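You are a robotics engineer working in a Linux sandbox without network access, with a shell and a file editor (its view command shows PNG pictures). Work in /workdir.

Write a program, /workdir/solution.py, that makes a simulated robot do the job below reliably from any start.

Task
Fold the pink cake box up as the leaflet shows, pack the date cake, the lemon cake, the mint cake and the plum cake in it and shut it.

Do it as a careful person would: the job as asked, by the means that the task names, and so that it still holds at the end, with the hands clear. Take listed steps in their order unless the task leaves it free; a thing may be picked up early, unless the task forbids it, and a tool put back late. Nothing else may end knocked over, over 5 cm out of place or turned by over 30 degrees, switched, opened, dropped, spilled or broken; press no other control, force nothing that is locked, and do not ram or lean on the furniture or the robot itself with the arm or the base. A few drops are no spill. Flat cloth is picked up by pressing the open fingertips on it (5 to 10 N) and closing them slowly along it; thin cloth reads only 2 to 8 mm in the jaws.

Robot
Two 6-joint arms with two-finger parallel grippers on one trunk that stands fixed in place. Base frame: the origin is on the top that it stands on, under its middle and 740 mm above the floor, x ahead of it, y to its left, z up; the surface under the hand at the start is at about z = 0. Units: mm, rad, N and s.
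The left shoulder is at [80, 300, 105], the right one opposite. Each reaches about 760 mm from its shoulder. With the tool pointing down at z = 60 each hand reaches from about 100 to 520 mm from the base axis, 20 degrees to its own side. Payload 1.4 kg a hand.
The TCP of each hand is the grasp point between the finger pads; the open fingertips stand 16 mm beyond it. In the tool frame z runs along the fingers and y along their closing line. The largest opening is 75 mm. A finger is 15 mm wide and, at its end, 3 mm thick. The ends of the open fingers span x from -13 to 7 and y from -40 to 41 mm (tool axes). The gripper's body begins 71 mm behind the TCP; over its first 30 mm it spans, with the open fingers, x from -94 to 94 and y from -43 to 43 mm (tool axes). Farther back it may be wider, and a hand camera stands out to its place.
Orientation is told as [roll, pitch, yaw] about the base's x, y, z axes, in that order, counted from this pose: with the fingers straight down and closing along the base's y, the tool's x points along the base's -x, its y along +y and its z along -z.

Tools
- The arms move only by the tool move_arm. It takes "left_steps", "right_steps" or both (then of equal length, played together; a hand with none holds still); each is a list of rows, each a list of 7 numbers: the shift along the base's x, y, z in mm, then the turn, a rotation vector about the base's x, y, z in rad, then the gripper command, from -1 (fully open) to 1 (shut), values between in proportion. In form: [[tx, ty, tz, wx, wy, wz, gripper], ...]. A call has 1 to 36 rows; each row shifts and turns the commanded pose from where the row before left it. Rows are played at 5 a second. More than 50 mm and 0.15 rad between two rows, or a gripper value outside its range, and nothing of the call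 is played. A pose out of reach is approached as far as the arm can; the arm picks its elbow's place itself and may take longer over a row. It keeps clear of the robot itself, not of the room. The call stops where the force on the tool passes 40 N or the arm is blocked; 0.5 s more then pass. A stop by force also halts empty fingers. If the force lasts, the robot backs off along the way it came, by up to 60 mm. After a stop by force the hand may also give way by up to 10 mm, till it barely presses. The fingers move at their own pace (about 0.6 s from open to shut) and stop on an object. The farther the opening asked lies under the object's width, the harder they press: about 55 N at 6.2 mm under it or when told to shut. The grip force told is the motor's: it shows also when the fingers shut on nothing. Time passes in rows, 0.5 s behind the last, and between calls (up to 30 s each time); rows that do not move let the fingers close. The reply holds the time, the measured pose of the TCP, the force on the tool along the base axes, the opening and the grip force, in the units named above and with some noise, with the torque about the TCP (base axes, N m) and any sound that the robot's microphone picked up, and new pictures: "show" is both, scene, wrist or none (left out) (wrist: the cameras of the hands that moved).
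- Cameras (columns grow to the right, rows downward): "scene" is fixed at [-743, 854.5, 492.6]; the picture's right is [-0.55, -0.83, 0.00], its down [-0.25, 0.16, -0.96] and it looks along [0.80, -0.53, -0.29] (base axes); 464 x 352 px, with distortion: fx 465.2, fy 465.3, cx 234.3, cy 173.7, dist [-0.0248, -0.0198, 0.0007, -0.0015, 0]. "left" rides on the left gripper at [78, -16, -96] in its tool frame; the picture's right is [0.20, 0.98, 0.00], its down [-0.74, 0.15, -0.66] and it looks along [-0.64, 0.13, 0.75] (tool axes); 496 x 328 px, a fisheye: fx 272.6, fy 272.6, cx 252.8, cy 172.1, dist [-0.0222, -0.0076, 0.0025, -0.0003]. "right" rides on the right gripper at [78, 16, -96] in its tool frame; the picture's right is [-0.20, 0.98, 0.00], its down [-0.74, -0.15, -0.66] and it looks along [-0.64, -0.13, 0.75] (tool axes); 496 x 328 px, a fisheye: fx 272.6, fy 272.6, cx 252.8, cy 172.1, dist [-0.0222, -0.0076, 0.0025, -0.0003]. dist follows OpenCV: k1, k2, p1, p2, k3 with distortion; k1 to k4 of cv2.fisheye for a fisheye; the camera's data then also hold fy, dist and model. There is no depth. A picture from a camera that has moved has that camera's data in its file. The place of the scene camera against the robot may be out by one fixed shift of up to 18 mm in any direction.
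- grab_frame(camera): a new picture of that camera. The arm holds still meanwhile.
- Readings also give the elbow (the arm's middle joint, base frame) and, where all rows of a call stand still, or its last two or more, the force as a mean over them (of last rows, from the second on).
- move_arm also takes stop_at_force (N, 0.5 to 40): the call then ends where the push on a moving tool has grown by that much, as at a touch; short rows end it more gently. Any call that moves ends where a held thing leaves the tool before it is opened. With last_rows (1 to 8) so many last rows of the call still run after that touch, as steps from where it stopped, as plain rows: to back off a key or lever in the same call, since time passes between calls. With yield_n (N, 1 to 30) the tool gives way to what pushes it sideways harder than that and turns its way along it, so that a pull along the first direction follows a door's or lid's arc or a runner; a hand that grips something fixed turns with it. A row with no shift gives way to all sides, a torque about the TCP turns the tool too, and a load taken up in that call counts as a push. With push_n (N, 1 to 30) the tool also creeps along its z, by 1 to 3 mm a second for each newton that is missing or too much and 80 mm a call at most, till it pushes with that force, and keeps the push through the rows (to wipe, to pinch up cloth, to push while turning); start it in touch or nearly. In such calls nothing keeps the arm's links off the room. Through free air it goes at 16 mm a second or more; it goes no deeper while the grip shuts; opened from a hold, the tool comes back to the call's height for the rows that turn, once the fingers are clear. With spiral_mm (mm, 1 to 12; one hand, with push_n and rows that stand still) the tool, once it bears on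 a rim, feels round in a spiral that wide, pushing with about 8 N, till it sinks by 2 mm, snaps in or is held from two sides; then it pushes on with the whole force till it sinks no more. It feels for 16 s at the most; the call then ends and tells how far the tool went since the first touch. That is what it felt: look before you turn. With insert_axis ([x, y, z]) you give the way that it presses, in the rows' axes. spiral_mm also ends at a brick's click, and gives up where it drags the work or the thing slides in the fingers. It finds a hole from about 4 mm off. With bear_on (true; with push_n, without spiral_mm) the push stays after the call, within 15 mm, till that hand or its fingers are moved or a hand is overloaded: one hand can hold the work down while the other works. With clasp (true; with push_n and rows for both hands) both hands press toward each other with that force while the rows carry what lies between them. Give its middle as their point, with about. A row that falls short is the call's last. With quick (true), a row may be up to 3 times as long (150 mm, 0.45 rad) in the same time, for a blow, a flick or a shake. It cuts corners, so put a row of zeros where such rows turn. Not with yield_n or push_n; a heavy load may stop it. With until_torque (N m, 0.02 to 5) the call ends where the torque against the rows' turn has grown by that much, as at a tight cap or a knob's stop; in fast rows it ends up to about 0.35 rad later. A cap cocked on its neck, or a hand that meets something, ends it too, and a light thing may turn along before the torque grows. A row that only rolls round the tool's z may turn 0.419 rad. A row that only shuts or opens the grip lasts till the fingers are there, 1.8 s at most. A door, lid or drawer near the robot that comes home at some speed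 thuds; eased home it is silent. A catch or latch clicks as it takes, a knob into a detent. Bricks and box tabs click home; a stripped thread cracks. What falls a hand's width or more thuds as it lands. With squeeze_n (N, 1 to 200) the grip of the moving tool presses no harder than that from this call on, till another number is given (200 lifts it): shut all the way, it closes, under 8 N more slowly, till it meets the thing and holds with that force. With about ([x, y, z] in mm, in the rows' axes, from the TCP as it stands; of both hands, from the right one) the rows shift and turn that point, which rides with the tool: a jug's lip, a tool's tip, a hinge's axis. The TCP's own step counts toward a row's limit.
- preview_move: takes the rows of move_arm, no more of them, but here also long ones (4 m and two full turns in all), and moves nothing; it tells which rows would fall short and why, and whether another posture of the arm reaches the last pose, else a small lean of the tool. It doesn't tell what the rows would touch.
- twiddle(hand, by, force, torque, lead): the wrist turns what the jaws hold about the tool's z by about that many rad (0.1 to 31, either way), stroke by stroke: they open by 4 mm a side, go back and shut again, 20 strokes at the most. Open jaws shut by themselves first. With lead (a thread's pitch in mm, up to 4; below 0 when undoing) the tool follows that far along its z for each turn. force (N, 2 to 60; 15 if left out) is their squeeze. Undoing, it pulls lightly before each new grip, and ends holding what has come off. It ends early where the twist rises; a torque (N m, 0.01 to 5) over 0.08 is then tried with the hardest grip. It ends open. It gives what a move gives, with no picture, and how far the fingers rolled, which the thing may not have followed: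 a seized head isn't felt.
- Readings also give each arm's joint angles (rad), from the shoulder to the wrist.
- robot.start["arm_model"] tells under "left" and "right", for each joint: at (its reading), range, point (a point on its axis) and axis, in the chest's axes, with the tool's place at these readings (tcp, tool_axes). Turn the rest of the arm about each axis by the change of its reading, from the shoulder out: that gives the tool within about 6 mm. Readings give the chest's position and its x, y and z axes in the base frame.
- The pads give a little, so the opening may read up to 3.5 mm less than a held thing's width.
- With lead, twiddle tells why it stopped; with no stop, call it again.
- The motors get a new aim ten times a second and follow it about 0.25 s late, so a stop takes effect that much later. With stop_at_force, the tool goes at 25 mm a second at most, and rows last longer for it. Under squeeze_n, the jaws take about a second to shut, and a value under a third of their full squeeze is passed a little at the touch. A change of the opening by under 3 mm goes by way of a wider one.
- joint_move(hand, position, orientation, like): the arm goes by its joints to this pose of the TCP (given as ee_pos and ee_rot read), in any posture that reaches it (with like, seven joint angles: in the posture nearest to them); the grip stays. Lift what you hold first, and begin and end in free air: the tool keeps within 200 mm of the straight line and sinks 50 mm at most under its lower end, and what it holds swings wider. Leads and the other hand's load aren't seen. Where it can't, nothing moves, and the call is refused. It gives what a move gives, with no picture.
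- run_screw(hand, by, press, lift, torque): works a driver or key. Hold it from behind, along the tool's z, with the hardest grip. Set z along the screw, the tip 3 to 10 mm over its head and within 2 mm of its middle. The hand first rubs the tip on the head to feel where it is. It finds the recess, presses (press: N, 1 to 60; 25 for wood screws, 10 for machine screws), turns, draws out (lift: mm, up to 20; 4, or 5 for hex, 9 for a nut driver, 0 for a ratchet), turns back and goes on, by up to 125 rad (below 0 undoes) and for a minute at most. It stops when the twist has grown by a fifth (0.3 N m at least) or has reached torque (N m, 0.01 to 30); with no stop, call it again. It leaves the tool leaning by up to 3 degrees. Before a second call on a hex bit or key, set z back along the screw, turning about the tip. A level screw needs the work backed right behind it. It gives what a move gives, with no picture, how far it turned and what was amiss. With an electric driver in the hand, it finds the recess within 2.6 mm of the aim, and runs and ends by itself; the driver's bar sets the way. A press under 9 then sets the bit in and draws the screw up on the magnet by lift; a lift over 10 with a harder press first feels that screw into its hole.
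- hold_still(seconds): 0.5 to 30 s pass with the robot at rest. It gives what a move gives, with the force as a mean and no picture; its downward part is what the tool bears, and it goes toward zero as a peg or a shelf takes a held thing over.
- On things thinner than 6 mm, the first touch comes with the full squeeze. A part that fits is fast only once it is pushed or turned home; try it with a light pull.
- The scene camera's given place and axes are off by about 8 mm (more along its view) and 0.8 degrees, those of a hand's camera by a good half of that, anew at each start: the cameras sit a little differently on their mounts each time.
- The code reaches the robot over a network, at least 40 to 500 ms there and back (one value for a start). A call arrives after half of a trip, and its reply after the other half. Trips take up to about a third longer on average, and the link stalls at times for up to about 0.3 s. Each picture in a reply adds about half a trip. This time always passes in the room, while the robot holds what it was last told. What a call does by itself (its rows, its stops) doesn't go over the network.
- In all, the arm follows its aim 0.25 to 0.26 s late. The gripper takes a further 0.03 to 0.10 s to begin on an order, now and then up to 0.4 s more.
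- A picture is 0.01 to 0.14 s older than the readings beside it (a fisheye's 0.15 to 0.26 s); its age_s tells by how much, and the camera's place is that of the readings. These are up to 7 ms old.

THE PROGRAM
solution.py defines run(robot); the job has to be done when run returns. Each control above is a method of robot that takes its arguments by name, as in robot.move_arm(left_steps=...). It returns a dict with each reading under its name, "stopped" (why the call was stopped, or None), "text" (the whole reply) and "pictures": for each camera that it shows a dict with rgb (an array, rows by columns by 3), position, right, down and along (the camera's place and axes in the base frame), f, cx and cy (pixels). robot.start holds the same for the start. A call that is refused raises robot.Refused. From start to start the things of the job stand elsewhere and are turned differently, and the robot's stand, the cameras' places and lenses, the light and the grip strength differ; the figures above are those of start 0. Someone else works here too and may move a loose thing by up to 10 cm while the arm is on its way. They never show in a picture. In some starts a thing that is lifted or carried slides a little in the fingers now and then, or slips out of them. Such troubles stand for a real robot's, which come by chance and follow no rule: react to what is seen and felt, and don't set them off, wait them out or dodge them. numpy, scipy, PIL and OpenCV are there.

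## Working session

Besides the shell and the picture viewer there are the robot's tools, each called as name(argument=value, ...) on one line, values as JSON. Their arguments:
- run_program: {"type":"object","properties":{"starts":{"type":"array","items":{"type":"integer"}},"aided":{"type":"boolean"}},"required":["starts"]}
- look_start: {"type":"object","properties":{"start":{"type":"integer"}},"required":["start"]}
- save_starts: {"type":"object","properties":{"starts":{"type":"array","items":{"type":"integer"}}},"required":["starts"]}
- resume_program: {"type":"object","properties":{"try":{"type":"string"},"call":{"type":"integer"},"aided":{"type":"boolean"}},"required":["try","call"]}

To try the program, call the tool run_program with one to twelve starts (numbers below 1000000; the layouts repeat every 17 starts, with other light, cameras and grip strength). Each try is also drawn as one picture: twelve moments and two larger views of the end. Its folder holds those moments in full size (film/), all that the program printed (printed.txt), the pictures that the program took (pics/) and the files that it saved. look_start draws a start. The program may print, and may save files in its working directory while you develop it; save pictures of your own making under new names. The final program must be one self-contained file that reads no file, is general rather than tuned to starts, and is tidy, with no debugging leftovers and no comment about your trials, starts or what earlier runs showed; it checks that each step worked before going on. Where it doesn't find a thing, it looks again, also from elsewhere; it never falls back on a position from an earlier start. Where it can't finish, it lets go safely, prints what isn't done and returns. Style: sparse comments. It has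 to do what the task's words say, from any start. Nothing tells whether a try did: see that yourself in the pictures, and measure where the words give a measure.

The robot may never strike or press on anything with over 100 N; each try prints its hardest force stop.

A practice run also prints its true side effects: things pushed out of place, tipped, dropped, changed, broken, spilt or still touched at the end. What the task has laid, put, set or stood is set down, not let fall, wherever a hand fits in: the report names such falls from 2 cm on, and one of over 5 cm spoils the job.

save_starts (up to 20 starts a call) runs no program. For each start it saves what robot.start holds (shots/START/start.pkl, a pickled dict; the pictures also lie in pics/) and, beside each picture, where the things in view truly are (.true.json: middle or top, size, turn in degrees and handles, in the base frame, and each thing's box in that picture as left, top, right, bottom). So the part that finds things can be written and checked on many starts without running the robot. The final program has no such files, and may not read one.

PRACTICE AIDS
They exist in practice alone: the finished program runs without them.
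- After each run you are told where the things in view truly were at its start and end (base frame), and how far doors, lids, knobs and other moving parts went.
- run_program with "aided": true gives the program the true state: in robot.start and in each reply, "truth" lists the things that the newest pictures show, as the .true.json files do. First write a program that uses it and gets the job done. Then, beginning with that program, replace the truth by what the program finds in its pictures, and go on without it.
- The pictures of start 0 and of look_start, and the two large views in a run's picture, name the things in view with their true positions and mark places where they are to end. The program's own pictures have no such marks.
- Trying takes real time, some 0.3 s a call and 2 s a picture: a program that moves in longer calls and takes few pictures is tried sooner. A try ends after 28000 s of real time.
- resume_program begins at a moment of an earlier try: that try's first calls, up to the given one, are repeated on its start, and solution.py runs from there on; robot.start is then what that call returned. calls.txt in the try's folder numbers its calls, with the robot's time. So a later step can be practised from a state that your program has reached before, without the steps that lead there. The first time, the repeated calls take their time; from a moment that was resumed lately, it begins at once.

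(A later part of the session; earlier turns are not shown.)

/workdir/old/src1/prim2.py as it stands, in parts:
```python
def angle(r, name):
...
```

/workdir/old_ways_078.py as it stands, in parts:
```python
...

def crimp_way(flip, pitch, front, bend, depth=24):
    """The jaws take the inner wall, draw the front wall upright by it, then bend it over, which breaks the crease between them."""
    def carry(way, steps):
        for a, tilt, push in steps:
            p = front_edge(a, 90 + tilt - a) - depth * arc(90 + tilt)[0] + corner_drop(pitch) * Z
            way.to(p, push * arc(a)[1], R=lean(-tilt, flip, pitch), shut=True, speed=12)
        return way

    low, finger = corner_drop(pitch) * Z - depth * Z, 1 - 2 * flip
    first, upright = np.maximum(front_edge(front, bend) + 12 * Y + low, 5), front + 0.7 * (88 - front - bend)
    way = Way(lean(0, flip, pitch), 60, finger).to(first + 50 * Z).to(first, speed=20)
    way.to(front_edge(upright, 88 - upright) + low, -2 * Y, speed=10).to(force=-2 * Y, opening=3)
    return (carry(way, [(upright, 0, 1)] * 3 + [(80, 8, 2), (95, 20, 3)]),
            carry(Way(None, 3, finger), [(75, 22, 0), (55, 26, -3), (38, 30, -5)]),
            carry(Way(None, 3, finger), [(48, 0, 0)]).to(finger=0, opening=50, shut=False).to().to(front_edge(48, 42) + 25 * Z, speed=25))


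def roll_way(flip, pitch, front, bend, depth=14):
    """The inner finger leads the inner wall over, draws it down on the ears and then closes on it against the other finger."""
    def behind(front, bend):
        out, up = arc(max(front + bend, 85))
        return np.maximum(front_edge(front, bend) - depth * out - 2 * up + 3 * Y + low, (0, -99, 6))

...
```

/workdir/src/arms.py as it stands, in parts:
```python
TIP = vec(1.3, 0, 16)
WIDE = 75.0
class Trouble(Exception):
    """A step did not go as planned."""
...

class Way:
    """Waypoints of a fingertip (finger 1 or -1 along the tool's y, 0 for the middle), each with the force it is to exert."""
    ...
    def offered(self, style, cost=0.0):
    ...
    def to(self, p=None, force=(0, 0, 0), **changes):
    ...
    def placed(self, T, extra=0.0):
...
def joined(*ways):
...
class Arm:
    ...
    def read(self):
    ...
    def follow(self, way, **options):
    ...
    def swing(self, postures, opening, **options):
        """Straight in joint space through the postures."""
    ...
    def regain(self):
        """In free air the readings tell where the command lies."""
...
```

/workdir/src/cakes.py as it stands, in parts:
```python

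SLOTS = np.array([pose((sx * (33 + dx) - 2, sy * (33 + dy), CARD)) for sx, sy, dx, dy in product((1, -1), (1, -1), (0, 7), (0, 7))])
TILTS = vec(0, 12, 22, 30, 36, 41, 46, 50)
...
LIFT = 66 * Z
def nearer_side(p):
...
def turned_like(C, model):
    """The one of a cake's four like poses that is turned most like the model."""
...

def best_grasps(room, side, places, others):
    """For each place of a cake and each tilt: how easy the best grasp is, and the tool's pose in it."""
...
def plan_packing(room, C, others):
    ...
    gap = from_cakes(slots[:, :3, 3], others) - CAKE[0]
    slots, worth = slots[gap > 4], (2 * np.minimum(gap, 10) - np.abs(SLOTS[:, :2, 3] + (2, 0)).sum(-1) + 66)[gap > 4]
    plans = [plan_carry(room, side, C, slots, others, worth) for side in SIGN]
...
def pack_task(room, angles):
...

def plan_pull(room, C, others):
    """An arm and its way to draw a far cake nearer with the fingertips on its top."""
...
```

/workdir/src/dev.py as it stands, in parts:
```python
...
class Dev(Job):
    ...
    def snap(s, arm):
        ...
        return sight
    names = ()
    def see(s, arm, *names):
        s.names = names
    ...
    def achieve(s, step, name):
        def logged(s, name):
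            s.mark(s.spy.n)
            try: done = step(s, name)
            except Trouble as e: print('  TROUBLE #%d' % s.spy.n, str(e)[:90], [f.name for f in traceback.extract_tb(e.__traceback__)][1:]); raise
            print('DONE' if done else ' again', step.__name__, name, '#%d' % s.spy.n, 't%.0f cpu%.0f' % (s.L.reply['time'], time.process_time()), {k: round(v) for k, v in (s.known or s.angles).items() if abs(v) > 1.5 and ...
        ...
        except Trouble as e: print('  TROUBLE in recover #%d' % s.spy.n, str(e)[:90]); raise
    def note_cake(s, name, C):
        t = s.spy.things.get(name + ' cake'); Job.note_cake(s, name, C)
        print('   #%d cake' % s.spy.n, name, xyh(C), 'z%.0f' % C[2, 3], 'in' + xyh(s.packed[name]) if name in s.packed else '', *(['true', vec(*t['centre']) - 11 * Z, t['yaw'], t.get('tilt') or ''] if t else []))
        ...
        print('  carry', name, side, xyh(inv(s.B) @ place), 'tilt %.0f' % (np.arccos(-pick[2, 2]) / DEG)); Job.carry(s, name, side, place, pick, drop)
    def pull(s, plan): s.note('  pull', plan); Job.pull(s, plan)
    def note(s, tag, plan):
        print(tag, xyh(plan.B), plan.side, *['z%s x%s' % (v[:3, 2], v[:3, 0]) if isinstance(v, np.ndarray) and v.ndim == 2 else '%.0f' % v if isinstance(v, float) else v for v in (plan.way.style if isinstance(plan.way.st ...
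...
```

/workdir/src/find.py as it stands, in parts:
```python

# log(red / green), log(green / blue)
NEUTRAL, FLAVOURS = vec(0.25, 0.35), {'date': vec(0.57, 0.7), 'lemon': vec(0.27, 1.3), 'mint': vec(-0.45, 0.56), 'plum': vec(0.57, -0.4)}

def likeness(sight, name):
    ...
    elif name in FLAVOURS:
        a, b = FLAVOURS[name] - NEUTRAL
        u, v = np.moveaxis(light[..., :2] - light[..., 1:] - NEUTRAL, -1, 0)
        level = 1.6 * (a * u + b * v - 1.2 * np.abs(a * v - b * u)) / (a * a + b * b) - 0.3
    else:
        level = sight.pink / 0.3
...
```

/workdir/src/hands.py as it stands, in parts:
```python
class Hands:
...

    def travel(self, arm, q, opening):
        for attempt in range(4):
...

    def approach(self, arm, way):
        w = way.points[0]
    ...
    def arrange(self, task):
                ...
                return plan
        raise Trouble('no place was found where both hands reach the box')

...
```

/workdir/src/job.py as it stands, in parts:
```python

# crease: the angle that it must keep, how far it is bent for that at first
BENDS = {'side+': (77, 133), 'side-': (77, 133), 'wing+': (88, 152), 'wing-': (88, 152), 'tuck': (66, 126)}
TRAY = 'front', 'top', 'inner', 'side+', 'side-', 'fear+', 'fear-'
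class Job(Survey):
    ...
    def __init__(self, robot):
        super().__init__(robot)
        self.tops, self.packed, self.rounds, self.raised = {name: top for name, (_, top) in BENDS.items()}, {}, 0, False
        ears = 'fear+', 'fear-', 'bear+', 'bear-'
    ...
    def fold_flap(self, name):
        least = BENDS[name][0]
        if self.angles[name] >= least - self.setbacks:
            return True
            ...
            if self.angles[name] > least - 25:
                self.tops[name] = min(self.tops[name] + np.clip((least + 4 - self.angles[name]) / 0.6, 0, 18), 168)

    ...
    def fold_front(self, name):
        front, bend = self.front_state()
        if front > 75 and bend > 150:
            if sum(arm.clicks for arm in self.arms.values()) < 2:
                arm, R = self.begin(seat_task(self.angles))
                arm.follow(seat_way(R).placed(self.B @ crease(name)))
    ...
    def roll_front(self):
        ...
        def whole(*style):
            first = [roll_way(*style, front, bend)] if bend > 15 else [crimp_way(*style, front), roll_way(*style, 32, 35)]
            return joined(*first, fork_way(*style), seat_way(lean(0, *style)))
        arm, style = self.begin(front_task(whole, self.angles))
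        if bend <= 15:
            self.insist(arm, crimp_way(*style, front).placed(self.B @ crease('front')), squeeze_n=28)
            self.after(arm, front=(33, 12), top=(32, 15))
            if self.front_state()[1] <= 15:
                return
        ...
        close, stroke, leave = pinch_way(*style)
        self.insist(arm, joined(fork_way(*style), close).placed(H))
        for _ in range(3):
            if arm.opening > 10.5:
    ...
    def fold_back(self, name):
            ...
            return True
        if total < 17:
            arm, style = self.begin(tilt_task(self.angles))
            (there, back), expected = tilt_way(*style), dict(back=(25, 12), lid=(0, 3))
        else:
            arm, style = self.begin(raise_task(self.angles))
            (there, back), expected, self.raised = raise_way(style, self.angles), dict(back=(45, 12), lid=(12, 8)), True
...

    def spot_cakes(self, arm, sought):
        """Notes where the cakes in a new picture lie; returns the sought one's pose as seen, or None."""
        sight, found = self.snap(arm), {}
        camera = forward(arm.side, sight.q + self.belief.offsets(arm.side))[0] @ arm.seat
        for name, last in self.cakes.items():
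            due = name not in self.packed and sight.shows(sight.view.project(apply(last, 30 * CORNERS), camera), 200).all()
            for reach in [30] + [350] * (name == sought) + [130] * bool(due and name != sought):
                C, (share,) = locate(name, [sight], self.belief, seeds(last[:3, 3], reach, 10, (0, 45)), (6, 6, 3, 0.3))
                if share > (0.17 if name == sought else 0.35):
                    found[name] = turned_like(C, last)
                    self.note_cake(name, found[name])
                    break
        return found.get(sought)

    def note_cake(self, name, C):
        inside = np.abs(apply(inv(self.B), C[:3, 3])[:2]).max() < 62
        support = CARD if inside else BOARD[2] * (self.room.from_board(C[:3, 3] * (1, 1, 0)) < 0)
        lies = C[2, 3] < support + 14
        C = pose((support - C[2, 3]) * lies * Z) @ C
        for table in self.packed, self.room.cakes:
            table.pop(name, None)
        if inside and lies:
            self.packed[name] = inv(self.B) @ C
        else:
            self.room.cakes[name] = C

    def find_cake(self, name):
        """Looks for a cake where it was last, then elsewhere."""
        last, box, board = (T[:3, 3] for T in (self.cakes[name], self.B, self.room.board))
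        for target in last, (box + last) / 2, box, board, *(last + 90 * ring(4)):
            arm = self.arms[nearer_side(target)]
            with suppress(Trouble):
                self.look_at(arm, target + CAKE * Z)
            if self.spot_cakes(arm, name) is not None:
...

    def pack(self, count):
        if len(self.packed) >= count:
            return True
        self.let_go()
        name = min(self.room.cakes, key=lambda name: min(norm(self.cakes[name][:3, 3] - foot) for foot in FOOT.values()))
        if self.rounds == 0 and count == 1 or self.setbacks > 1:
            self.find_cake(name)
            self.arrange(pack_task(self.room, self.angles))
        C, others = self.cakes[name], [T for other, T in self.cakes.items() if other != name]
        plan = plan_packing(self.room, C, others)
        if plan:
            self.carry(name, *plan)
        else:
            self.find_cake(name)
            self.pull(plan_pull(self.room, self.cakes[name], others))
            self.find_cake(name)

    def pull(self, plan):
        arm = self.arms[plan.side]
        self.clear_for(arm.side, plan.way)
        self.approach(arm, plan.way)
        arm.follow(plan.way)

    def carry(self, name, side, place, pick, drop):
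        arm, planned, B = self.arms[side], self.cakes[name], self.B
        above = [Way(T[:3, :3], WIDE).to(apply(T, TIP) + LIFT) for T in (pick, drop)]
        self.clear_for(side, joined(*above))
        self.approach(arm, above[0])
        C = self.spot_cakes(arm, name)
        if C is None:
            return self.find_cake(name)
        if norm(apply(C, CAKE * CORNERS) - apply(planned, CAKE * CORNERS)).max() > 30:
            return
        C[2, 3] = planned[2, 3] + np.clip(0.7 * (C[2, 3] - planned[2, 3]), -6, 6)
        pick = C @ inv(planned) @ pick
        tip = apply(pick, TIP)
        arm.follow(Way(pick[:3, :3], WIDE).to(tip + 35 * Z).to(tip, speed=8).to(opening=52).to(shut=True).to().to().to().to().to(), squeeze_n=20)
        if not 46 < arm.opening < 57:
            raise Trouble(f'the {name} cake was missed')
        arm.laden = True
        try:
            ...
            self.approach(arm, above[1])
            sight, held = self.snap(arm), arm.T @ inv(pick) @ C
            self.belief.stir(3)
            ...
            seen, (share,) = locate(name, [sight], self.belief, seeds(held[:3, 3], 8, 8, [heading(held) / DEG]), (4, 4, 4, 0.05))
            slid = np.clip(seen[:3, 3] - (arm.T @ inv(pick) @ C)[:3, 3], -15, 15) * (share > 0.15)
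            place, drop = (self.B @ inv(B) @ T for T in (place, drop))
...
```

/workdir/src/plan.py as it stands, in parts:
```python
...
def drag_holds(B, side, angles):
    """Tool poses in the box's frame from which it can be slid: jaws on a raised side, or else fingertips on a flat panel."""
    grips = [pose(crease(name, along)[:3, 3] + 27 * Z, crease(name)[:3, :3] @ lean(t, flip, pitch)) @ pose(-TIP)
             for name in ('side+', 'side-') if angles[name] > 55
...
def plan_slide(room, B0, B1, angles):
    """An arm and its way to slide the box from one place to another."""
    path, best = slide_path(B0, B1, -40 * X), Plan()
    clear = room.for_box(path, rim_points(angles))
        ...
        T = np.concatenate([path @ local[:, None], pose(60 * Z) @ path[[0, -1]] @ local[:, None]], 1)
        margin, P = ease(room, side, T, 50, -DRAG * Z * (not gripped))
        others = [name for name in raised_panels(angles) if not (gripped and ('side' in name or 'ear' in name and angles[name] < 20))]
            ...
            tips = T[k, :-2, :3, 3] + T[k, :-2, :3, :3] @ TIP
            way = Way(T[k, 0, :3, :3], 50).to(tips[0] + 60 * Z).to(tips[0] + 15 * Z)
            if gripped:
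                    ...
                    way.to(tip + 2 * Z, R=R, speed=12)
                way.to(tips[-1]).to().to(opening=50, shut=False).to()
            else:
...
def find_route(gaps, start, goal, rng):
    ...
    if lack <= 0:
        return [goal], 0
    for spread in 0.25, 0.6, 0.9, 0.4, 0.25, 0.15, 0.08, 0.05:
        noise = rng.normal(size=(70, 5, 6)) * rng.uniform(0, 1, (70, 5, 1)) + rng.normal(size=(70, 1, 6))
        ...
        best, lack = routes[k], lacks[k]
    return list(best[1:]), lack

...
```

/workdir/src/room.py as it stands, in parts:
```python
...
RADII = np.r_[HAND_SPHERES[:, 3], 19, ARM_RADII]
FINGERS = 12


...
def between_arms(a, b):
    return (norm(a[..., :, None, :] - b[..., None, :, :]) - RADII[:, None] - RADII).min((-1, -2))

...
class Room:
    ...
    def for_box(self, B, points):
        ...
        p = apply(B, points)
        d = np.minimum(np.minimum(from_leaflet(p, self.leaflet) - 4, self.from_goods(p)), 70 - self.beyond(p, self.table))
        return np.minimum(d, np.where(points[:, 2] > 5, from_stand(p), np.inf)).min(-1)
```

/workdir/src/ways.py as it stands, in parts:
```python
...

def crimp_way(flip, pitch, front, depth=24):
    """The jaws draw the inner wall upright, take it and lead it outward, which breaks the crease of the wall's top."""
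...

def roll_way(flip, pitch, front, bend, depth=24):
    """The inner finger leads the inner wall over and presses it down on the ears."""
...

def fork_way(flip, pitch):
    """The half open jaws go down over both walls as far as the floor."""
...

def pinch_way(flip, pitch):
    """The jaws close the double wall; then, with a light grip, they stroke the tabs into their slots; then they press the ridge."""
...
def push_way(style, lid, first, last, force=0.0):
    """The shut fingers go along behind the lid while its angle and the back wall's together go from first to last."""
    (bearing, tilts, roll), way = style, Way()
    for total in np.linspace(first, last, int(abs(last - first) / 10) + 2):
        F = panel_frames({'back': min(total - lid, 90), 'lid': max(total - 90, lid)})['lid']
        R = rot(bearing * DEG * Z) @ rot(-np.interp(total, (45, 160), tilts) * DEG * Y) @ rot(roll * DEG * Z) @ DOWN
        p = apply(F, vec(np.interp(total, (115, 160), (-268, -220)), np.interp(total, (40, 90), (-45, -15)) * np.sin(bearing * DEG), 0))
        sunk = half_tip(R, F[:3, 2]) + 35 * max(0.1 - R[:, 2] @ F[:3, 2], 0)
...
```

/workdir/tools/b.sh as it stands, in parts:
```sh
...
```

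View /workdir/view/a.png

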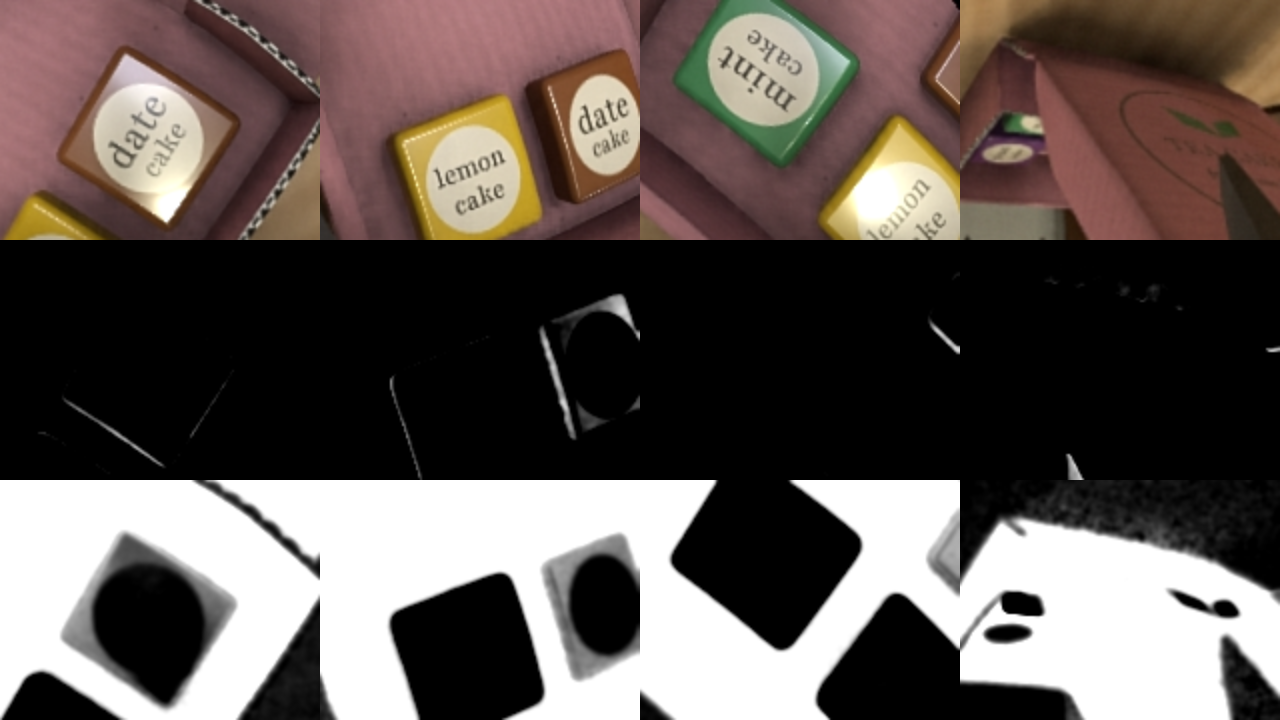

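```bash
cd /workdir && cat > /tmp/cs.py <<'E'
import sys; sys.argv=sys.argv[:1]
exec(open('/workdir/tools/v.py').read())
marks,rounded=cake_marks(); out=[]
for d in sorted(glob.glob('/workdir/runs/1*'))+sorted(glob.glob('/workdir/runs/09[0-9]*')):
    try: L=pickle.load(open(d+'/log.pkl','rb'))
    except Exception: continue
    for r in L:
        k=r.get('keep')
        if not k or 'offsets' not in k or 'range' not in k: continue
        T={t['name']:t for t in r.get('truth',[])}; s=None
        for name in FLAVOURS:
            t=T.get(name+' cake')
            if not t or t.get('tilt',0)>5: continue
            s=s or sight_at(r); C=forward(s.side,s.q+k['offsets'])[0]@s.seat
            P=pose((t['centre'][2]-11)*Z)@flat(*t['centre'][:2],t['yaw']*DEG); dist=norm(P[:3,3]-C[:3,3])
            if dist>330 or s.shows(s.view.project(apply(P,26*CORNERS+22*Z),C),dist).mean()<0.7: continue
            out.append(dict(run=os.path.basename(d),n=r['n'],name=name,P=P,keep={x:k[x] for x in('side','q','seat','range','view','offsets')},inbox=k['B'] is not None and np.abs(apply(inv(k['B']),P[:3,3])[:2]).max()<70))
pickle.dump(out,open('/tmp/cakes.pkl','wb'))
from collections import Counter
print(len(out),Counter((o['name'],bool(o['inbox'])) for o in out),Counter(o['run'].split('_')[1] for o in out))
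E
time python3 /tmp/cs.py
```

```text
Traceback (most recent call last):
  File "/tmp/cs.py", line 17, in <module>
    out.append(dict(run=os.path.basename(d),n=r['n'],name=name,P=P,keep={x:k[x] for x in('side','q','seat','range','view','offsets')},inbox=k['B'] is not None and np.abs(apply(inv(k['B']),P[:3,3])[:2]).max()<70))
                                                                                                                                            ~^^^^^
KeyError: 'B'

real	0m1.045s
user	0m0.633s
sys	0m0.168s
```

```bash
cd /workdir && sed -i "s/inbox=k\['B'\] is not None/inbox=k.get('B') is not None/" /tmp/cs.py && time python3 /tmp/cs.py && cat > /tmp/cs2.py <<'E'
import sys; sys.argv=sys.argv[:1]
exec(open('/workdir/tools/v.py').read())
D=pickle.load(open('/tmp/cakes.pkl','rb')); marks,rounded=cake_marks()
def agn(s,C,P):
    img=np.log(s.rgb+6); img=np.dstack([img[...,0]-img[...,1],img[...,1]-img[...,2],0.4*img[...,1]]).astype(np.float32)
    def sc(x,width):
        T=standing(x); p,nr=apply(T,marks[:,0]),marks[:,1]@np.swapaxes(T[:,:3,:3],1,2); rays=p-C[:3,3]; d=norm(rays)
        w=np.clip(1-rounded*np.abs(dot(rays,nr))/d*2,0,1); a,b=(s.view.project(p+k*np.interp(width,(0,1),(1.8,5))*nr,C) for k in(-1,1))
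        sc.last=(w*(s.shows(a,d)&s.shows(b,d)),sample(img,a),sample(img,b))
        return dot(sc.last[0],np.tanh(norm(sc.last[1]-sc.last[2])/0.4))/w.sum(-1)
    x0=np.r_[P[:3,3],heading(P)]
    x,v=climb(lambda x,w:sc(x,w)-0.02*((x[:,3]-x0[3])/0.1)**2-0.02*((x[:,2]-x0[2])/10)**2,seeds(P[:3,3],16,4,[x0[3]/DEG]),(3,3,3,0.03),6,250,20); sc(x[None],0.1)
    return x,v,[a[0] for a in sc.last]
for o in D:
    s=sight_at(o); C=forward(s.side,s.q+o['keep']['offsets'])[0]@s.seat
    o['x'],o['v'],o['col']=agn(s,C,o['P'])
pickle.dump(D,open('/tmp/cakes2.pkl','wb'))
im=np.full((900,1300,3),255,np.uint8); px=lambda c:(int(500+c[0]*330),int(560-c[1]*280))
cols={'date':(0,70,160),'lemon':(0,200,220),'mint':(0,160,0),'plum':(160,0,120)}
for o in D:
    if o['v']<0.45: continue
    w,a,b=o['col']
    for i in np.flatnonzero(w>0.6):
        cv2.circle(im,px(b[i]),1,(170,170,170) if i<16 else (255,170,255) if o['inbox'] else (255,200,100),-1)
for o in D:
    if o['v']<0.45: continue
    w,a,b=o['col']
    for i in np.flatnonzero(w>0.6)[::2]: im[np.clip(px(a[i])[1],0,899),np.clip(px(a[i])[0],0,1299)]=cols[o['name']]
for t in np.arange(-1,2.1,0.5): cv2.putText(im,str(t),px((t,-1.15)),0,.4,0); cv2.putText(im,str(t),px((-1.45,t)),0,.4,0)
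cv2.imwrite('/workdir/view/a.png',im); print(np.percentile([o['v'] for o in D],[2,10,50,90]))
E
time python3 /tmp/cs2.py
```

```text
536 Counter({('mint', False): 146, ('plum', False): 87, ('lemon', False): 83, ('date', False): 77, ('lemon', True): 45, ('date', True): 40, ('mint', True): 30, ('plum', True): 28}) Counter({'start0': 174, 'start7': 85, 'start1': 71, 'start5': 62, 'start15': 40, 'start16': 21, 'start19': 14, 'start12': 13, 'start17': 13, 'start14': 12, 'start21': 12, 'start13': 10, 'start11': 9})
[0.04 0.24 0.74 0.92]
real	0m3.374s
user	0m2.629s
sys	0m0.592s

real	0m21.809s
user	0m20.156s
sys	0m1.800s
```

View /workdir/view/a.png

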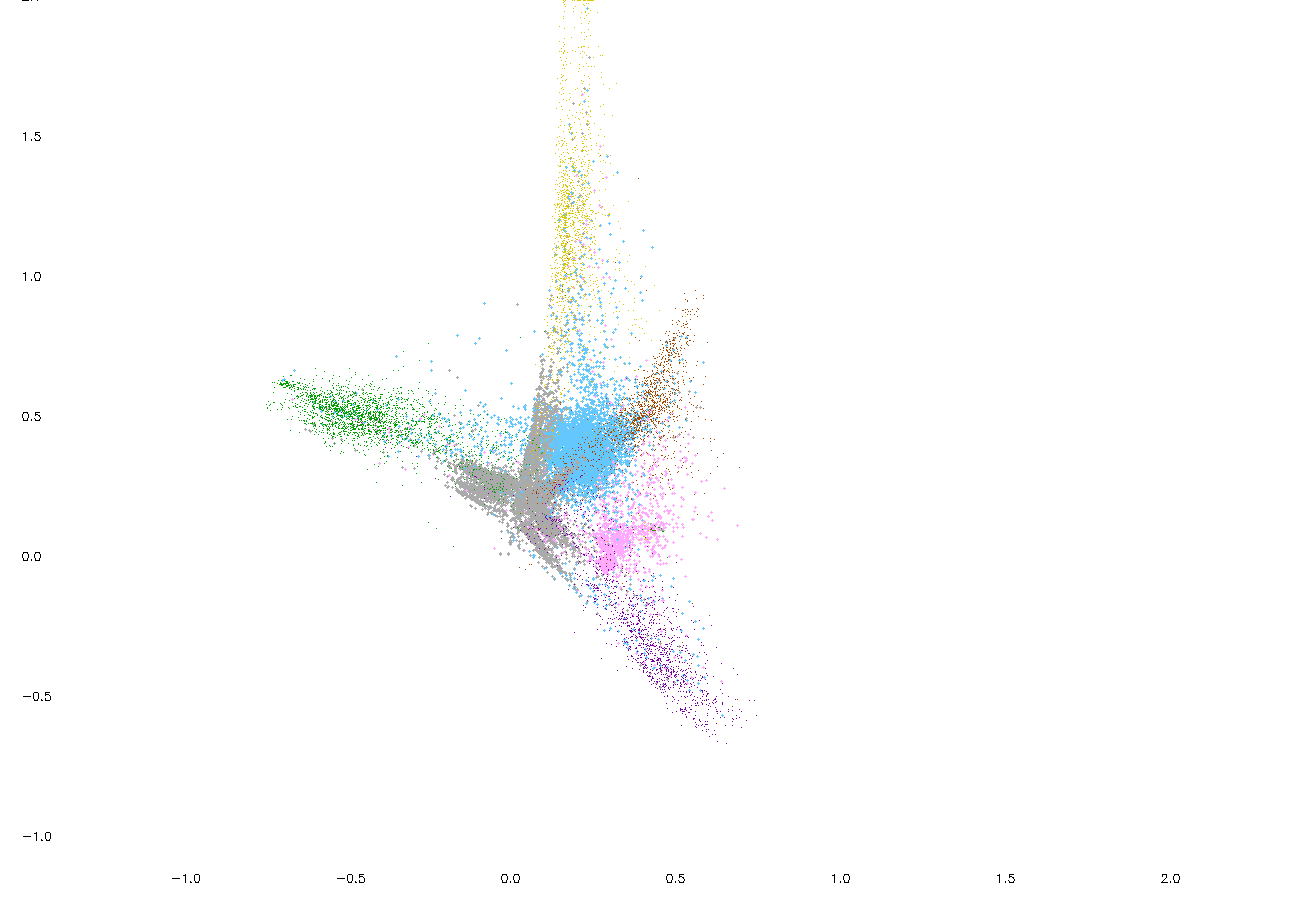

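```bash
cd /workdir && cat > /tmp/cs3.py <<'E'
import sys; A=sys.argv[1:]; sys.argv=sys.argv[:1]
exec(open('/workdir/tools/v.py').read())
D=[o for o in pickle.load(open('/tmp/cakes2.pkl','rb')) if o['v']>0.4]
D=[o for i,o in enumerate(D) if o['name']=='date' or i%4==0]
old=likeness
W=vec(0.06,0.2); FL={'date':vec(0.47,0.57),'lemon':vec(0.18,1.15),'mint':vec(-0.45,0.5),'plum':vec(0.46,-0.38)}
def mk(k,gain,off,FL=FL):
    def f(sight,name):
        light=np.log(sight.rgb+6); a,b=FL[name]-W; u,v=np.moveaxis(light[...,:2]-light[...,1:]-W,-1,0)
        return np.clip(gain*(a*u+b*v-k*np.abs(a*v-b*u))/(a*a+b*b)-off,0,1).astype(np.float32)
    return f
def quad(k,gain,off):
    def f(sight,name):
        light=np.log(sight.rgb+6); c=(light[...,:2]-light[...,1:]-W)@(1,1j)/((FL[name]-W)@(1,1j))
        return (np.clip(gain*np.abs(c)-off,0,1)*np.clip(k-np.abs(np.angle(c))/0.3,0,1)).astype(np.float32)
    return f
V=dict(old=old,a=mk(1.2,1.2,0.1),q1=quad(2.2,1.2,0.1),q2=quad(2.2,1.5,0.3))
class Bel(Belief):
    def offsets(s,side,x=None): return s.o
for tag in A:
    likeness=V[tag]; R=[]
    for i,o in enumerate(D):
        s=sight_at(o); b=Bel(); b.o=o['keep']['offsets']
        C,(sh,)=locate(o['name'],[s],b,seeds(o['P'][:3,3],30,10,(0,45)),(6,6,3,0.3))
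        far=seeds(o['P'][:3,3],200,10,(0,45)); far=far[norm(far[:,:2]-o['x'][:2])>55]
        F,(fs,)=locate(o['name'],[s],b,far,(3,3,2,0.3)) if i%3==0 else (C,(0,))
        R.append((list(FLAVOURS).index(o['name']),o['inbox'],sh,norm(C[:2,3]-o['x'][:2]),C[2,3]-o['x'][2],fs*(norm(F[:2,3]-o['x'][:2])>40),C[2,3]-o['P'][2,3]))
    R=np.array(R,float); print(tag)
    for k,n in enumerate(FLAVOURS):
        for ib in (0,1):
            r=R[(R[:,0]==k)&(R[:,1]==ib)]
            if len(r): print('  ',n,ib,len(r),'share',np.percentile(r[:,2],[0,10,50]),'xy',np.percentile(r[:,3],[50,90]).round(1),'dz %.1f~%.1f  true %.1f~%.1f'%(np.median(r[:,4]),r[:,4].std(),np.median(r[:,6]),r[:,6].std()),'false %.2f'%r[:,5].max())
E
time (python3 /tmp/cs3.py old a > /tmp/o1 & python3 /tmp/cs3.py q1 q2 > /tmp/o2; wait); cat /tmp/o1 /tmp/o2
```

```text
old
   date 0 72 share [0.04 0.17 0.34] xy [2.6 9.9] dz 0.1~3.2  true -2.1~3.0 false 0.44
   date 1 24 share [-0.05  0.01  0.14] xy [ 2.7 14.3] dz -0.9~4.6  true -4.8~4.0 false 0.06
   lemon 0 19 share [0.05 0.38 0.65] xy [2.1 6.6] dz 1.4~2.2  true 0.9~3.6 false 0.14
   lemon 1 3 share [0.28 0.33 0.52] xy [1.  7.1] dz -0.5~2.4  true 1.4~2.0 false 0.06
   mint 0 32 share [0.25 0.44 0.65] xy [0.9 4.2] dz -0.2~1.0  true -1.1~2.3 false 0.24
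   mint 1 9 share [-0.02  0.35  0.62] xy [ 5.6 11.8] dz -5.9~4.8  true -8.3~3.5 false 0.07
   plum 0 16 share [0.35 0.36 0.56] xy [3.  8.6] dz -2.0~1.4  true -2.2~1.9 false 0.08
   plum 1 6 share [0.4  0.41 0.43] xy [3.3 3.8] dz 3.4~1.8  true -2.5~2.6 false 0.10
a
   date 0 72 share [0.03 0.21 0.4 ] xy [2.1 8. ] dz 0.6~2.3  true -1.5~2.5 false 0.30
   date 1 24 share [0.16 0.23 0.47] xy [3.4 8.4] dz -3.2~3.8  true -5.9~4.5 false 0.19
   lemon 0 19 share [0.05 0.38 0.66] xy [1.8 6.3] dz 1.1~2.1  true 1.0~3.1 false 0.13
   lemon 1 3 share [0.3  0.35 0.52] xy [1.6 4.4] dz -3.3~3.4  true -4.1~2.3 false 0.00
   mint 0 32 share [0.28 0.43 0.62] xy [ 3.9 11.9] dz -2.3~1.6  true -3.7~2.4 false 0.29
   mint 1 9 share [-0.02  0.23  0.51] xy [ 4.4 15.3] dz -4.7~5.0  true -6.7~3.9 false 0.04
   plum 0 16 share [0.33 0.35 0.6 ] xy [ 6.4 15.3] dz -3.6~1.7  true -4.0~1.9 false 0.08
   plum 1 6 share [0.41 0.43 0.49] xy [1.6 2.5] dz 0.9~1.3  true -5.6~2.6 false 0.10
q1
   date 0 72 share [0.01 0.19 0.38] xy [2. 7.] dz 0.9~2.5  true -1.4~2.4 false 0.27
   date 1 24 share [0.25 0.33 0.58] xy [3.6 7.7] dz -3.1~3.8  true -5.0~5.0 false 0.28
   lemon 0 19 share [0.06 0.36 0.63] xy [3.2 8.1] dz 2.6~2.8  true 2.2~3.1 false 0.13
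   lemon 1 3 share [0.27 0.33 0.54] xy [1.2 3.9] dz -2.5~1.5  true -3.6~2.9 false 0.02
   mint 0 32 share [0.31 0.46 0.66] xy [2.6 7.3] dz -2.0~1.1  true -3.2~2.1 false 0.31
   mint 1 9 share [-0.03  0.36  0.61] xy [ 5.  15.4] dz -5.4~5.5  true -8.2~4.6 false 0.08
   plum 0 16 share [0.39 0.4  0.6 ] xy [4.5 9.4] dz -2.5~1.4  true -3.2~2.1 false 0.09
   plum 1 6 share [0.44 0.45 0.47] xy [1.8 2.9] dz -0.1~1.7  true -6.9~3.6 false 0.09
q2
   date 0 72 share [0.01 0.22 0.41] xy [3.2 8.5] dz 1.8~2.3  true -0.7~2.4 false 0.32
   date 1 24 share [0.25 0.34 0.6 ] xy [3.6 7.3] dz -2.8~4.1  true -5.0~4.9 false 0.28
   lemon 0 19 share [0.07 0.4  0.66] xy [3.9 6.9] dz 3.1~2.0  true 2.5~3.3 false 0.13
   lemon 1 3 share [0.31 0.35 0.54] xy [1.2 5.6] dz 0.1~2.9  true -0.9~1.5 false 0.02
   mint 0 32 share [0.32 0.46 0.66] xy [1.6 5.8] dz -1.2~1.2  true -2.5~2.4 false 0.32
   mint 1 9 share [-0.02  0.36  0.61] xy [ 4.6 16.7] dz -4.3~5.9  true -7.3~4.8 false 0.08
   plum 0 16 share [0.41 0.42 0.62] xy [3.7 7.2] dz -1.9~1.1  true -2.4~2.0 false 0.10
   plum 1 6 share [0.44 0.45 0.48] xy [3.4 3.8] dz 3.2~1.0  true -2.6~2.1 false 0.11
real	1m1.798s
user	1m44.159s
sys	0m16.235s
```

```bash
cd /workdir && cp -r src /tmp/src_110 && cat > /tmp/e1.py <<'E'
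exec(open('/workdir/tools/ed.py').read())
sub('find', '''# log(red / green), log(green / blue)
NEUTRAL, FLAVOURS = vec(0.25, 0.35), {'date': vec(0.57, 0.7), 'lemon': vec(0.27, 1.3), 'mint': vec(-0.45, 0.56), 'plum': vec(0.57, -0.4)}''',
'''# Colours as log(red / green) + j log(green / blue)
WHITE, FLAVOURS = 0.06 + 0.2j, {'date': 0.47 + 0.57j, 'lemon': 0.18 + 1.15j, 'mint': -0.45 + 0.5j, 'plum': 0.46 - 0.38j}''',
'''        a, b = FLAVOURS[name] - NEUTRAL
        u, v = np.moveaxis(light[..., :2] - light[..., 1:] - NEUTRAL, -1, 0)
        level = 1.6 * (a * u + b * v - 1.2 * np.abs(a * v - b * u)) / (a * a + b * b) - 0.3
''', '''        ratio = ((light[..., :2] - light[..., 1:]) @ (1, 1j) - WHITE) / (FLAVOURS[name] - WHITE)
        level = np.clip(1.5 * np.abs(ratio) - 0.3, 0, 1) * np.minimum(2.2 - np.abs(np.angle(ratio)) / 0.3, 1)
''')
sub('room', '''FINGERS = 12
''', '''WARY_RADII = RADII + np.r_[np.zeros(len(RADII) - 10), 6, 6, 8, 12, 26, 15, 8, 4, 0, 0]
FINGERS = 12
''', "- RADII[:, None] - RADII).min((-1, -2))", "- WARY_RADII[:, None] - WARY_RADII).min((-1, -2))",
"self.from_goods(p)), 70 -", "self.from_goods(p) - 8), 70 -")
cut('hands', '    def travel(', '    def approach(', '''    def travel(self, arm, goal, opening):
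        def gaps(q):
            return np.concatenate([self.gaps(arm.side, q, max(opening, arm.opening)), *(norm((q - bar) * JOINT_SWEEP)[..., None] / 6 for bar in barred)], -1)

        barred = []
        for attempt in range(5):
            route, lack = find_route(gaps, arm.q, goal, self.rng)
            try:
                if lack < 6 + 3 * attempt:
                    return arm.swing(route[1:], opening)
            except Barred:
                arm.regain()
                if norm((goal - arm.q) * JOINT_SWEEP) < 30:
                    return
                barred.append(arm.q)
                with suppress(Barred):
                    arm.swing([route[from_segment(arm.q, route[:-1], route[1:]).argmin()]], opening)
        raise Trouble(f'the {arm.side} arm finds no free route')

''')
sub('plan', "        return [goal], 0\n", "        return best[[0, -1]], 0\n", "    return list(best[1:]), lack", "    return best, lack",
"crease(name, along)[:3, 3] + 27 * Z,", "crease(name, along)[:3, 3] + (33 if angles['back'] > 15 else 27) * Z,",
"    path, best = slide_path(B0, B1, -40 * X), Plan()", "    path, best, wide = slide_path(B0, B1, -40 * X), Plan(), 34 if angles['back'] > 15 else 50",
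"ease(room, side, T, 50, -DRAG", "ease(room, side, T, wide, -DRAG", "Way(T[k, 0, :3, :3], 50)", "Way(T[k, 0, :3, :3], wide)", ".to(opening=50, shut=False)", ".to(opening=wide, shut=False)")
cut('ways', 'def crimp_way(', 'def roll_way(', '''def crimp_way(flip, pitch, front, bend, depth=24):
    """The jaws draw the inner wall upright, take it and lead it outward or inward, to break whichever crease is still stiff."""
    def held(a, tilt, pull):
        p = front_edge(a, 90 + tilt - a) - depth * arc(90 + tilt)[0] + corner_drop(pitch) * Z
        return way.to(p, -pull * arc(a)[1] - 2 * max(pull, 0) * arc(a)[0], R=lean(-tilt, flip, pitch), speed=10)

    if bend > 15:
        states, taken, leads = [(front, b) for b in range(int(bend) + 15, 76, 15)], front, ((25, 4, -3), (50, 8, -3), (70, 10, -3), (70, 10, -3), (42, 4, 0))
    else:
        states, taken, leads = [(a, 14) for a in range(int(front) + 10, 65, 15)], 76, ((62, 3, 3), (48, 6, 4), *[(34, 8, 5)] * 3, (48, -6, 0))
    lowest = vec(0, 0, 4 + corner_drop(pitch))
    first = np.maximum(front_edge(front, bend) + 14 * Y - 18 * Z, lowest)
    way = Way(lean(0, flip, pitch), 62, 1 - 2 * flip).to(first + 50 * Z).to(first, speed=20)
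    for state in states:
        way.to(np.maximum(front_edge(*state) - 20 * Z, lowest), -2 * Y, speed=12)
    held(taken, 0, -3).to(force=-2 * Y, opening=3).to(force=-2 * Y, shut=True).to().to()
    for lead in leads:
        held(*lead)
    return way.to().to(finger=0, opening=40, shut=False).to().to(way.last['p'] + 50 * Z, speed=25)


''')
cut('ways', 'def fork_way(', 'def pinch_way(', '''def fork_way(flip, pitch, opening=38):
    """The half open jaws go down over both walls as far as the floor."""
    way = Way(lean(0, flip, pitch), opening, 2 * flip - 1).to((0, -28, 53), (0, -2, -3), speed=6).to((0, -27, 46), -12 * Z).to((0, -26, 35), -10.5 * Z)
    return way.to((0, -24, 8), -7 * Z, opening=27).to((0, -23, 6), -7 * Z)


''')
sub('ways', '''    """The shut fingers go along behind the lid while its angle and the back wall's together go from first to last."""
    (bearing, tilts, roll), way = style, Way()
''', '''    """The shut fingers go along behind the lid while its angle and the back wall's together go from first to last.

    A lid that is bent already is pushed near its crease, so that its wings pass over the ears."""
    (bearing, tilts, roll), way = style, Way()
    contact = ((115, 160), (-268, -220)) if lid < 30 else ((150, 160), (-155, -220))
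''', "np.interp(total, (115, 160), (-268, -220))", "np.interp(total, *contact)")
sub('cakes', "pose((sx * (33 + dx) - 2, sy * (33 + dy), CARD)) for sx, sy, dx, dy in product((1, -1), (1, -1), (0, 7), (0, 7))",
"pose((sx * (32 + dx) - 3, sy * (32 + dy), CARD)) for sx, sy, dx, dy in product((1, -1), (1, -1), (0, 6), (0, 6))",
"(2 * np.minimum(gap, 10) - np.abs(SLOTS[:, :2, 3] + (2, 0)).sum(-1) + 66)[gap > 4]", "(2 * np.minimum(gap, 9) - np.abs(SLOTS[:, :2, 3] + (3, 0)).sum(-1) + 66)[gap > 2]", "slots[gap > 4]", "slots[gap > 2]",
'''def best_grasps(''', '''def under_flaps(C):
    """How far a packed cake reaches to where the lid's wings and flap come down."""
    x, y, _ = apply(C, 22 * CORNERS).T
    return max(x.max() - 64, np.abs(y).max() - 65)


def best_grasps(''')
cut('cakes', 'def plan_pull(', None, '''def shove_way(C, R, depth, slant, length):
    """The straight flank of the shut fingers squares a cake and sweeps it along; returns the way and the cake's track."""
    flank, ahead = R[:, 0], unit(R[:, 2] * (1, 1, 0))
    along = np.cos(slant * DEG) * flank - np.sin(slant * DEG) * ahead
    face = max(ring(4) @ C[:3, :3].T, key=lambda normal: normal @ along)
    rolled = -22 * np.sign(face @ ahead) * (1 - face @ flank + abs(face @ ahead))
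    tip = apply(C, 11 * Z) + (depth + max(rolled, 0)) * ahead
    first, last = tip - (10 + 22 * np.abs(flank @ C[:3, :2]).sum()) * flank - 9 * along, tip - 31 * flank + length * along
    way = Way(R).to(first + 38 * Z - 8 * ahead).to(first, speed=8).to(last, speed=5).to(last - 8 * flank).to(last - 8 * flank + 38 * Z, speed=20)
    return way.offered(None, 99 * (face @ along < 0.82)), C[:3, 3] + np.linspace(0.25, 1, 4)[:, None] * (length * along + rolled * ahead)


def plan_shove(room, C, others):
    """An arm and its way to bring a cake nearer that lies too far off to be grasped."""
    side, (B, angles) = nearer_side(C[:3, 3]), room.belief.box(room.belief.x)
    out, offers, best = C[:3, 3] - FOOT[side], [], Plan()
    for roll, hook, tilt, depth, slant, length in product((90, -90), range(-8, 50, 8), (48, 57, 63, 67), (26, 16), (18, 5), (30, 50, 70, 95)):
        R = rot((np.arctan2(out[1], out[0]) - np.sign(roll) * hook * DEG) * Z) @ rot(-tilt * DEG * Y) @ rot(roll * DEG * Z) @ DOWN
        way, track = shove_way(C, R, depth, slant, length)
        gain, inset = norm(out) - max(norm(track[-1] - FOOT[side]), 620), BOARD[0] - np.abs(apply(inv(room.board), track)[:, :2]).max(-1)
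        if gain > 8 and (inset[-1] > 22 if C[2, 3] > 5 else inset.max() < -30) and np.min(from_cakes(track, others)) > 16:
            offers.append((gain - abs(hook) / 3 - length / 10 - tilt / 3 + depth - way.cost, way.offered((roll, hook, tilt, depth, slant, length))))
    for worth, way in sorted(offers, key=lambda offer: -offer[0]):
        if worth + 10 > best.score:
            (margin,), P = way_ease(room, side, np.eye(4)[None], way, True)
            P = P[0, :, 0]
            gaps = np.min([from_panels(apply(inv(B), P), angles, raised_panels(angles)), from_cakes(P, others) + 3, room.from_board(P) + 3], 0) - RADII
            margin = min(margin, gaps.min(), 10)
            if margin > 0 and worth + margin > best.score:
                best = Plan(worth + margin, C, side, way)
    if not best.way:
        raise Trouble('a cake lies out of reach')
    return best
''')
sub('job', '''# crease: the angle that it must keep, how far it is bent for that at first
BENDS = {'side+': (77, 133), 'side-': (77, 133), 'wing+': (88, 152), 'wing-': (88, 152), 'tuck': (66, 126)}''',
'''# crease: the angle that it must keep, how far it is bent for that at first and at most
BENDS = {'side+': (76, 133, 138), 'side-': (76, 133, 138), 'wing+': (88, 153, 166), 'wing-': (88, 153, 166), 'tuck': (66, 126, 136)}''',
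"{name: top for name, (_, top) in BENDS.items()}", "{name: top for name, (_, top, _) in BENDS.items()}",
"        least = BENDS[name][0]\n", "        least, _, most = BENDS[name]\n", "0, 18), 168)", "0, 18), most)",
'''            first = [roll_way(*style, front, bend)] if bend > 15 else [crimp_way(*style, front), roll_way(*style, 32, 35)]''',
'''            first = [roll_way(*style, front, bend)] if broken else [crimp_way(*style, front, bend), roll_way(*style, 35, 38)]''',
'''        front, bend = self.front_state()

        def whole''', '''        front, bend = self.front_state()
        broken = front > 9 and bend > 15

        def whole''',
'''        if bend <= 15:
            self.insist(arm, crimp_way(*style, front).placed(self.B @ crease('front')), squeeze_n=28)
            self.after(arm, front=(33, 12), top=(32, 15))
            if self.front_state()[1] <= 15:''', '''        if not broken:
            self.insist(arm, crimp_way(*style, front, bend).placed(self.B @ crease('front')), squeeze_n=28)
            self.after(arm, front=(35, 12), top=(38, 15))
            if min(self.front_state()) <= 15:''',
'''        self.insist(arm, joined(fork_way(*style), close).placed(H))
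''', '''        for opening in 38, 52:
            self.insist(arm, fork_way(*style, opening)[:3].placed(H))
            if arm.tip()[2] < 40:
                break
        self.insist(arm, fork_way(*style)[3:].placed(H))
        if arm.tip()[2] > 27:
            raise Trouble('the jaws sit on the front wall')
        self.insist(arm, close.placed(H))
''',
'''        if total < 17:
            arm, style''', '''        if total < 17:
            for wing in 'wing+', 'wing-':
                if self.angles[wing] < 83 and not self.rounds:
                    self.sweep(wing, self.tops[wing])
            arm, style''')
cut('job', '    def spot_cakes(', '    def find_cake(', '''    def spot_cakes(self, arm, sought):
        """Notes where the cakes in a new picture lie; returns the sought one's pose as seen, or None."""
        def search(name, reach):
            C, (share,) = locate(name, [sight], self.belief, seeds(self.cakes[name][:3, 3], reach, 10, (0, 45)), (6, 6, 3, 0.3))
            return share + 0.17 * (name == sought and reach == 30), turned_like(C, self.cakes[name])

        sight, found = self.snap(arm), {}
        self.belief.stir(2)
        self.belief.update(sight)
        camera = forward(arm.side, sight.q + self.belief.offsets(arm.side))[0] @ arm.seat
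        for name, last in self.cakes.items():
            due = name not in self.packed and sight.shows(sight.view.project(apply(last, 30 * CORNERS), camera), 200).all()
            share, C = search(name, 30)
            if share < (0.55 if name == sought else 0.35 if due else -1):
                share, C = max((share, C), search(name, 350 if name == sought else 130), key=lambda find: find[0])
            if share > 0.35:
                found[name] = C
                self.note_cake(name, C, C[:3, 3] + CAKE * Z - camera[:3, 3])
        return found.get(sought)

    def note_cake(self, name, C, ray=-Z):
        inside = np.abs(apply(inv(self.B), C[:3, 3])[:2]).max() < 66
        support = CARD if inside else BOARD[2] * (self.room.from_board(C[:3, 3] * (1, 1, 0)) < 0)
        lies = C[2, 3] < support + 14
        C = pose((support - C[2, 3]) * lies * (ray / ray[2] if inside else Z)) @ C
        for table in self.packed, self.room.cakes:
            table.pop(name, None)
        if inside and lies:
            self.packed[name] = inv(self.B) @ C
        else:
            self.room.cakes[name] = C

''')
cut('job', '    def pack(', "        if not 46 < arm.opening", '''    def pack(self, count):
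        astray = [name for name, C in self.packed.items() if under_flaps(C) > 2 * self.setbacks]
        if len(self.packed) >= count and not astray:
            return True
        self.let_go()
        name = min(astray or self.room.cakes, key=lambda name: min(norm(self.cakes[name][:3, 3] - foot) for foot in FOOT.values()))
        if self.rounds == 0 and count == 1 or self.setbacks > 1 and not astray:
            self.find_cake(name)
            with suppress(Stuck):
                self.arrange(pack_task(self.room, self.angles))
        for _ in range(6):
            others = [T for other, T in self.cakes.items() if other != name]
            plan = plan_packing(self.room, self.cakes[name], others)
            if plan:
                return self.carry(name, *plan)
            plan = plan_shove(self.room, self.cakes[name], others)
            shift = self.reach_for(self.arms[plan.side], name, plan.way)
            if shift is not None:
                self.arms[plan.side].follow(plan.way.placed(pose(apply(shift, plan.B[:3, 3]) - plan.B[:3, 3])))
                self.find_cake(name)

    def reach_for(self, arm, name, way):
        """Goes to where a way begins and looks; returns how the cake lies against the plan, or None if that is too far off."""
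        planned = self.cakes[name]
        self.clear_for(arm.side, way)
        self.approach(arm, way)
        C = self.spot_cakes(arm, name)
        if C is None:
            self.find_cake(name)
        elif norm(apply(C, CAKE * CORNERS) - apply(planned, CAKE * CORNERS)).max() < 30:
            C[2, 3] = planned[2, 3] + np.clip(0.7 * (C[2, 3] - planned[2, 3]), -6, 6)
            return C @ inv(planned)

    def carry(self, name, side, place, pick, drop):
        arm, grasp, B = self.arms[side], inv(pick) @ self.cakes[name], self.B
        above = [Way(T[:3, :3], 62 if name in self.packed else WIDE).to(apply(T, TIP) + LIFT) for T in (pick, drop)]
        shift = self.reach_for(arm, name, joined(*above))
        if shift is None:
            return
        pick = shift @ pick
        tip = apply(pick, TIP)
        arm.follow(above[0][:].to(tip + 35 * Z, R=pick[:3, :3]).to(tip, speed=8).to(opening=52).to(shut=True).to().to().to().to()[1:], squeeze_n=20)
''')
sub('job', "sight, held = self.snap(arm), arm.T @ inv(pick) @ C", "sight, held = self.snap(arm), arm.T @ grasp", "(arm.T @ inv(pick) @ C)[:3, 3]", "(arm.T @ grasp)[:3, 3]")
sub('arms', '''class Way:''', '''class Stuck(Trouble):
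    """There is no place for the box where the hands can do a task."""


class Way:''')
sub('hands', "raise Trouble('no place was found", "raise Stuck('no place was found")
sub('dev', '''    def note_cake(s, name, C):
        t = s.spy.things.get(name + ' cake'); Job.note_cake(s, name, C)''', '''    def note_cake(s, name, C, *a):
        t = s.spy.things.get(name + ' cake'); Job.note_cake(s, name, C, *a)''',
"    def pull(s, plan): s.note('  pull', plan); Job.pull(s, plan)\n", '''    def reach_for(s, arm, name, way):
        if way.style: print('  shove', name, 'r%.0f' % norm((s.cakes[name][:3, 3] - FOOT[arm.side])[:2]), way.style)
        return Job.reach_for(s, arm, name, way)
''', '''            s.mark(s.spy.n)
''', '''            s.mark(s.spy.n)
            if s.L.reply['time'] > s.limit or s.rounds > 6: raise RuntimeError('dev limit')
''', "    names = ()\n    def see", "    names = (); limit = 2000\n    def see")
E
python3 /tmp/e1.py && tools/b.sh t1 && cat > /tmp/sh.py <<'E'
exec(open('/workdir/tools/lib.py').read())
for s in 2,5,11,14,15,16:
    room,B=layout(s); cakes=dict(room.cakes); print('layout',s,'board',xyh(room.board))
    for name in sorted(cakes,key=lambda n:norm(cakes[n][:3,3]-FOOT['left'])):
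        C=cakes.pop(name); room.cakes=dict(cakes)
        for k in range(6):
            out=C[:3,3]-FOOT['left']; m=best_grasps(room,'left',C[None],list(cakes.values()))[0][0]
            tag='  %s r%.0f/%.0f'%(name,norm(out[:2]),(heading(C)/DEG-np.arctan2(out[1],out[0])/DEG+45)%90-45)
            if m.max()>2:
                if k or m.max()<12: print(tag,'grasp',m.max().round(),TILTS[m.argmax()])
                break
            t=time.time()
            try: p=plan_shove(room,C,list(cakes.values()))
            except Trouble: print(tag,'FAIL'); break
            R=p.way.points[0]['R']; w,track=shove_way(C,R,*p.way.style[3:]); print(tag,p.way.style,round(p.score),'%.1fs'%(time.time()-t), 'flank.home %.2f'%(-R[:,0]@unit(out)))
            C=pose(track[-1],frame(Z,R[:,0]))
E
python3 /tmp/sh.py
```

```text
layout 2 board (650,124,138)
  mint r640/-16 grasp 9.0 46.0Traceback (most recent call last):
  File "/tmp/sh.py", line 7, in <module>
    out=C[:3,3]-FOOT['left']; m=best_grasps(room,'left',C[None],list(cakes.values()))[0][0]
                                ~~~~~~~~~~~^^^^^^^^^^^^^^^^^^^^^^^^^^^^^^^^^^^^^^^^^^
  File "cakes.py", line 32, in best_grasps
    return _wrapreduction(a, np.minimum, 'min', axis, None, out,
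                          keepdims=keepdims, initial=initial, where=where)
    return ufunc.reduce(obj, axis, dtype, out, **passkwargs)
           ~~~~~~~~~~~~^^^^^^^^^^^^^^^^^^^^^^^^^^^^^^^^^^^^^
ValueError: setting an array element with a sequence. The requested array has an inhomogeneous shape after 1 dimensions. The detected shape was (3,) + inhomogeneous part.
```

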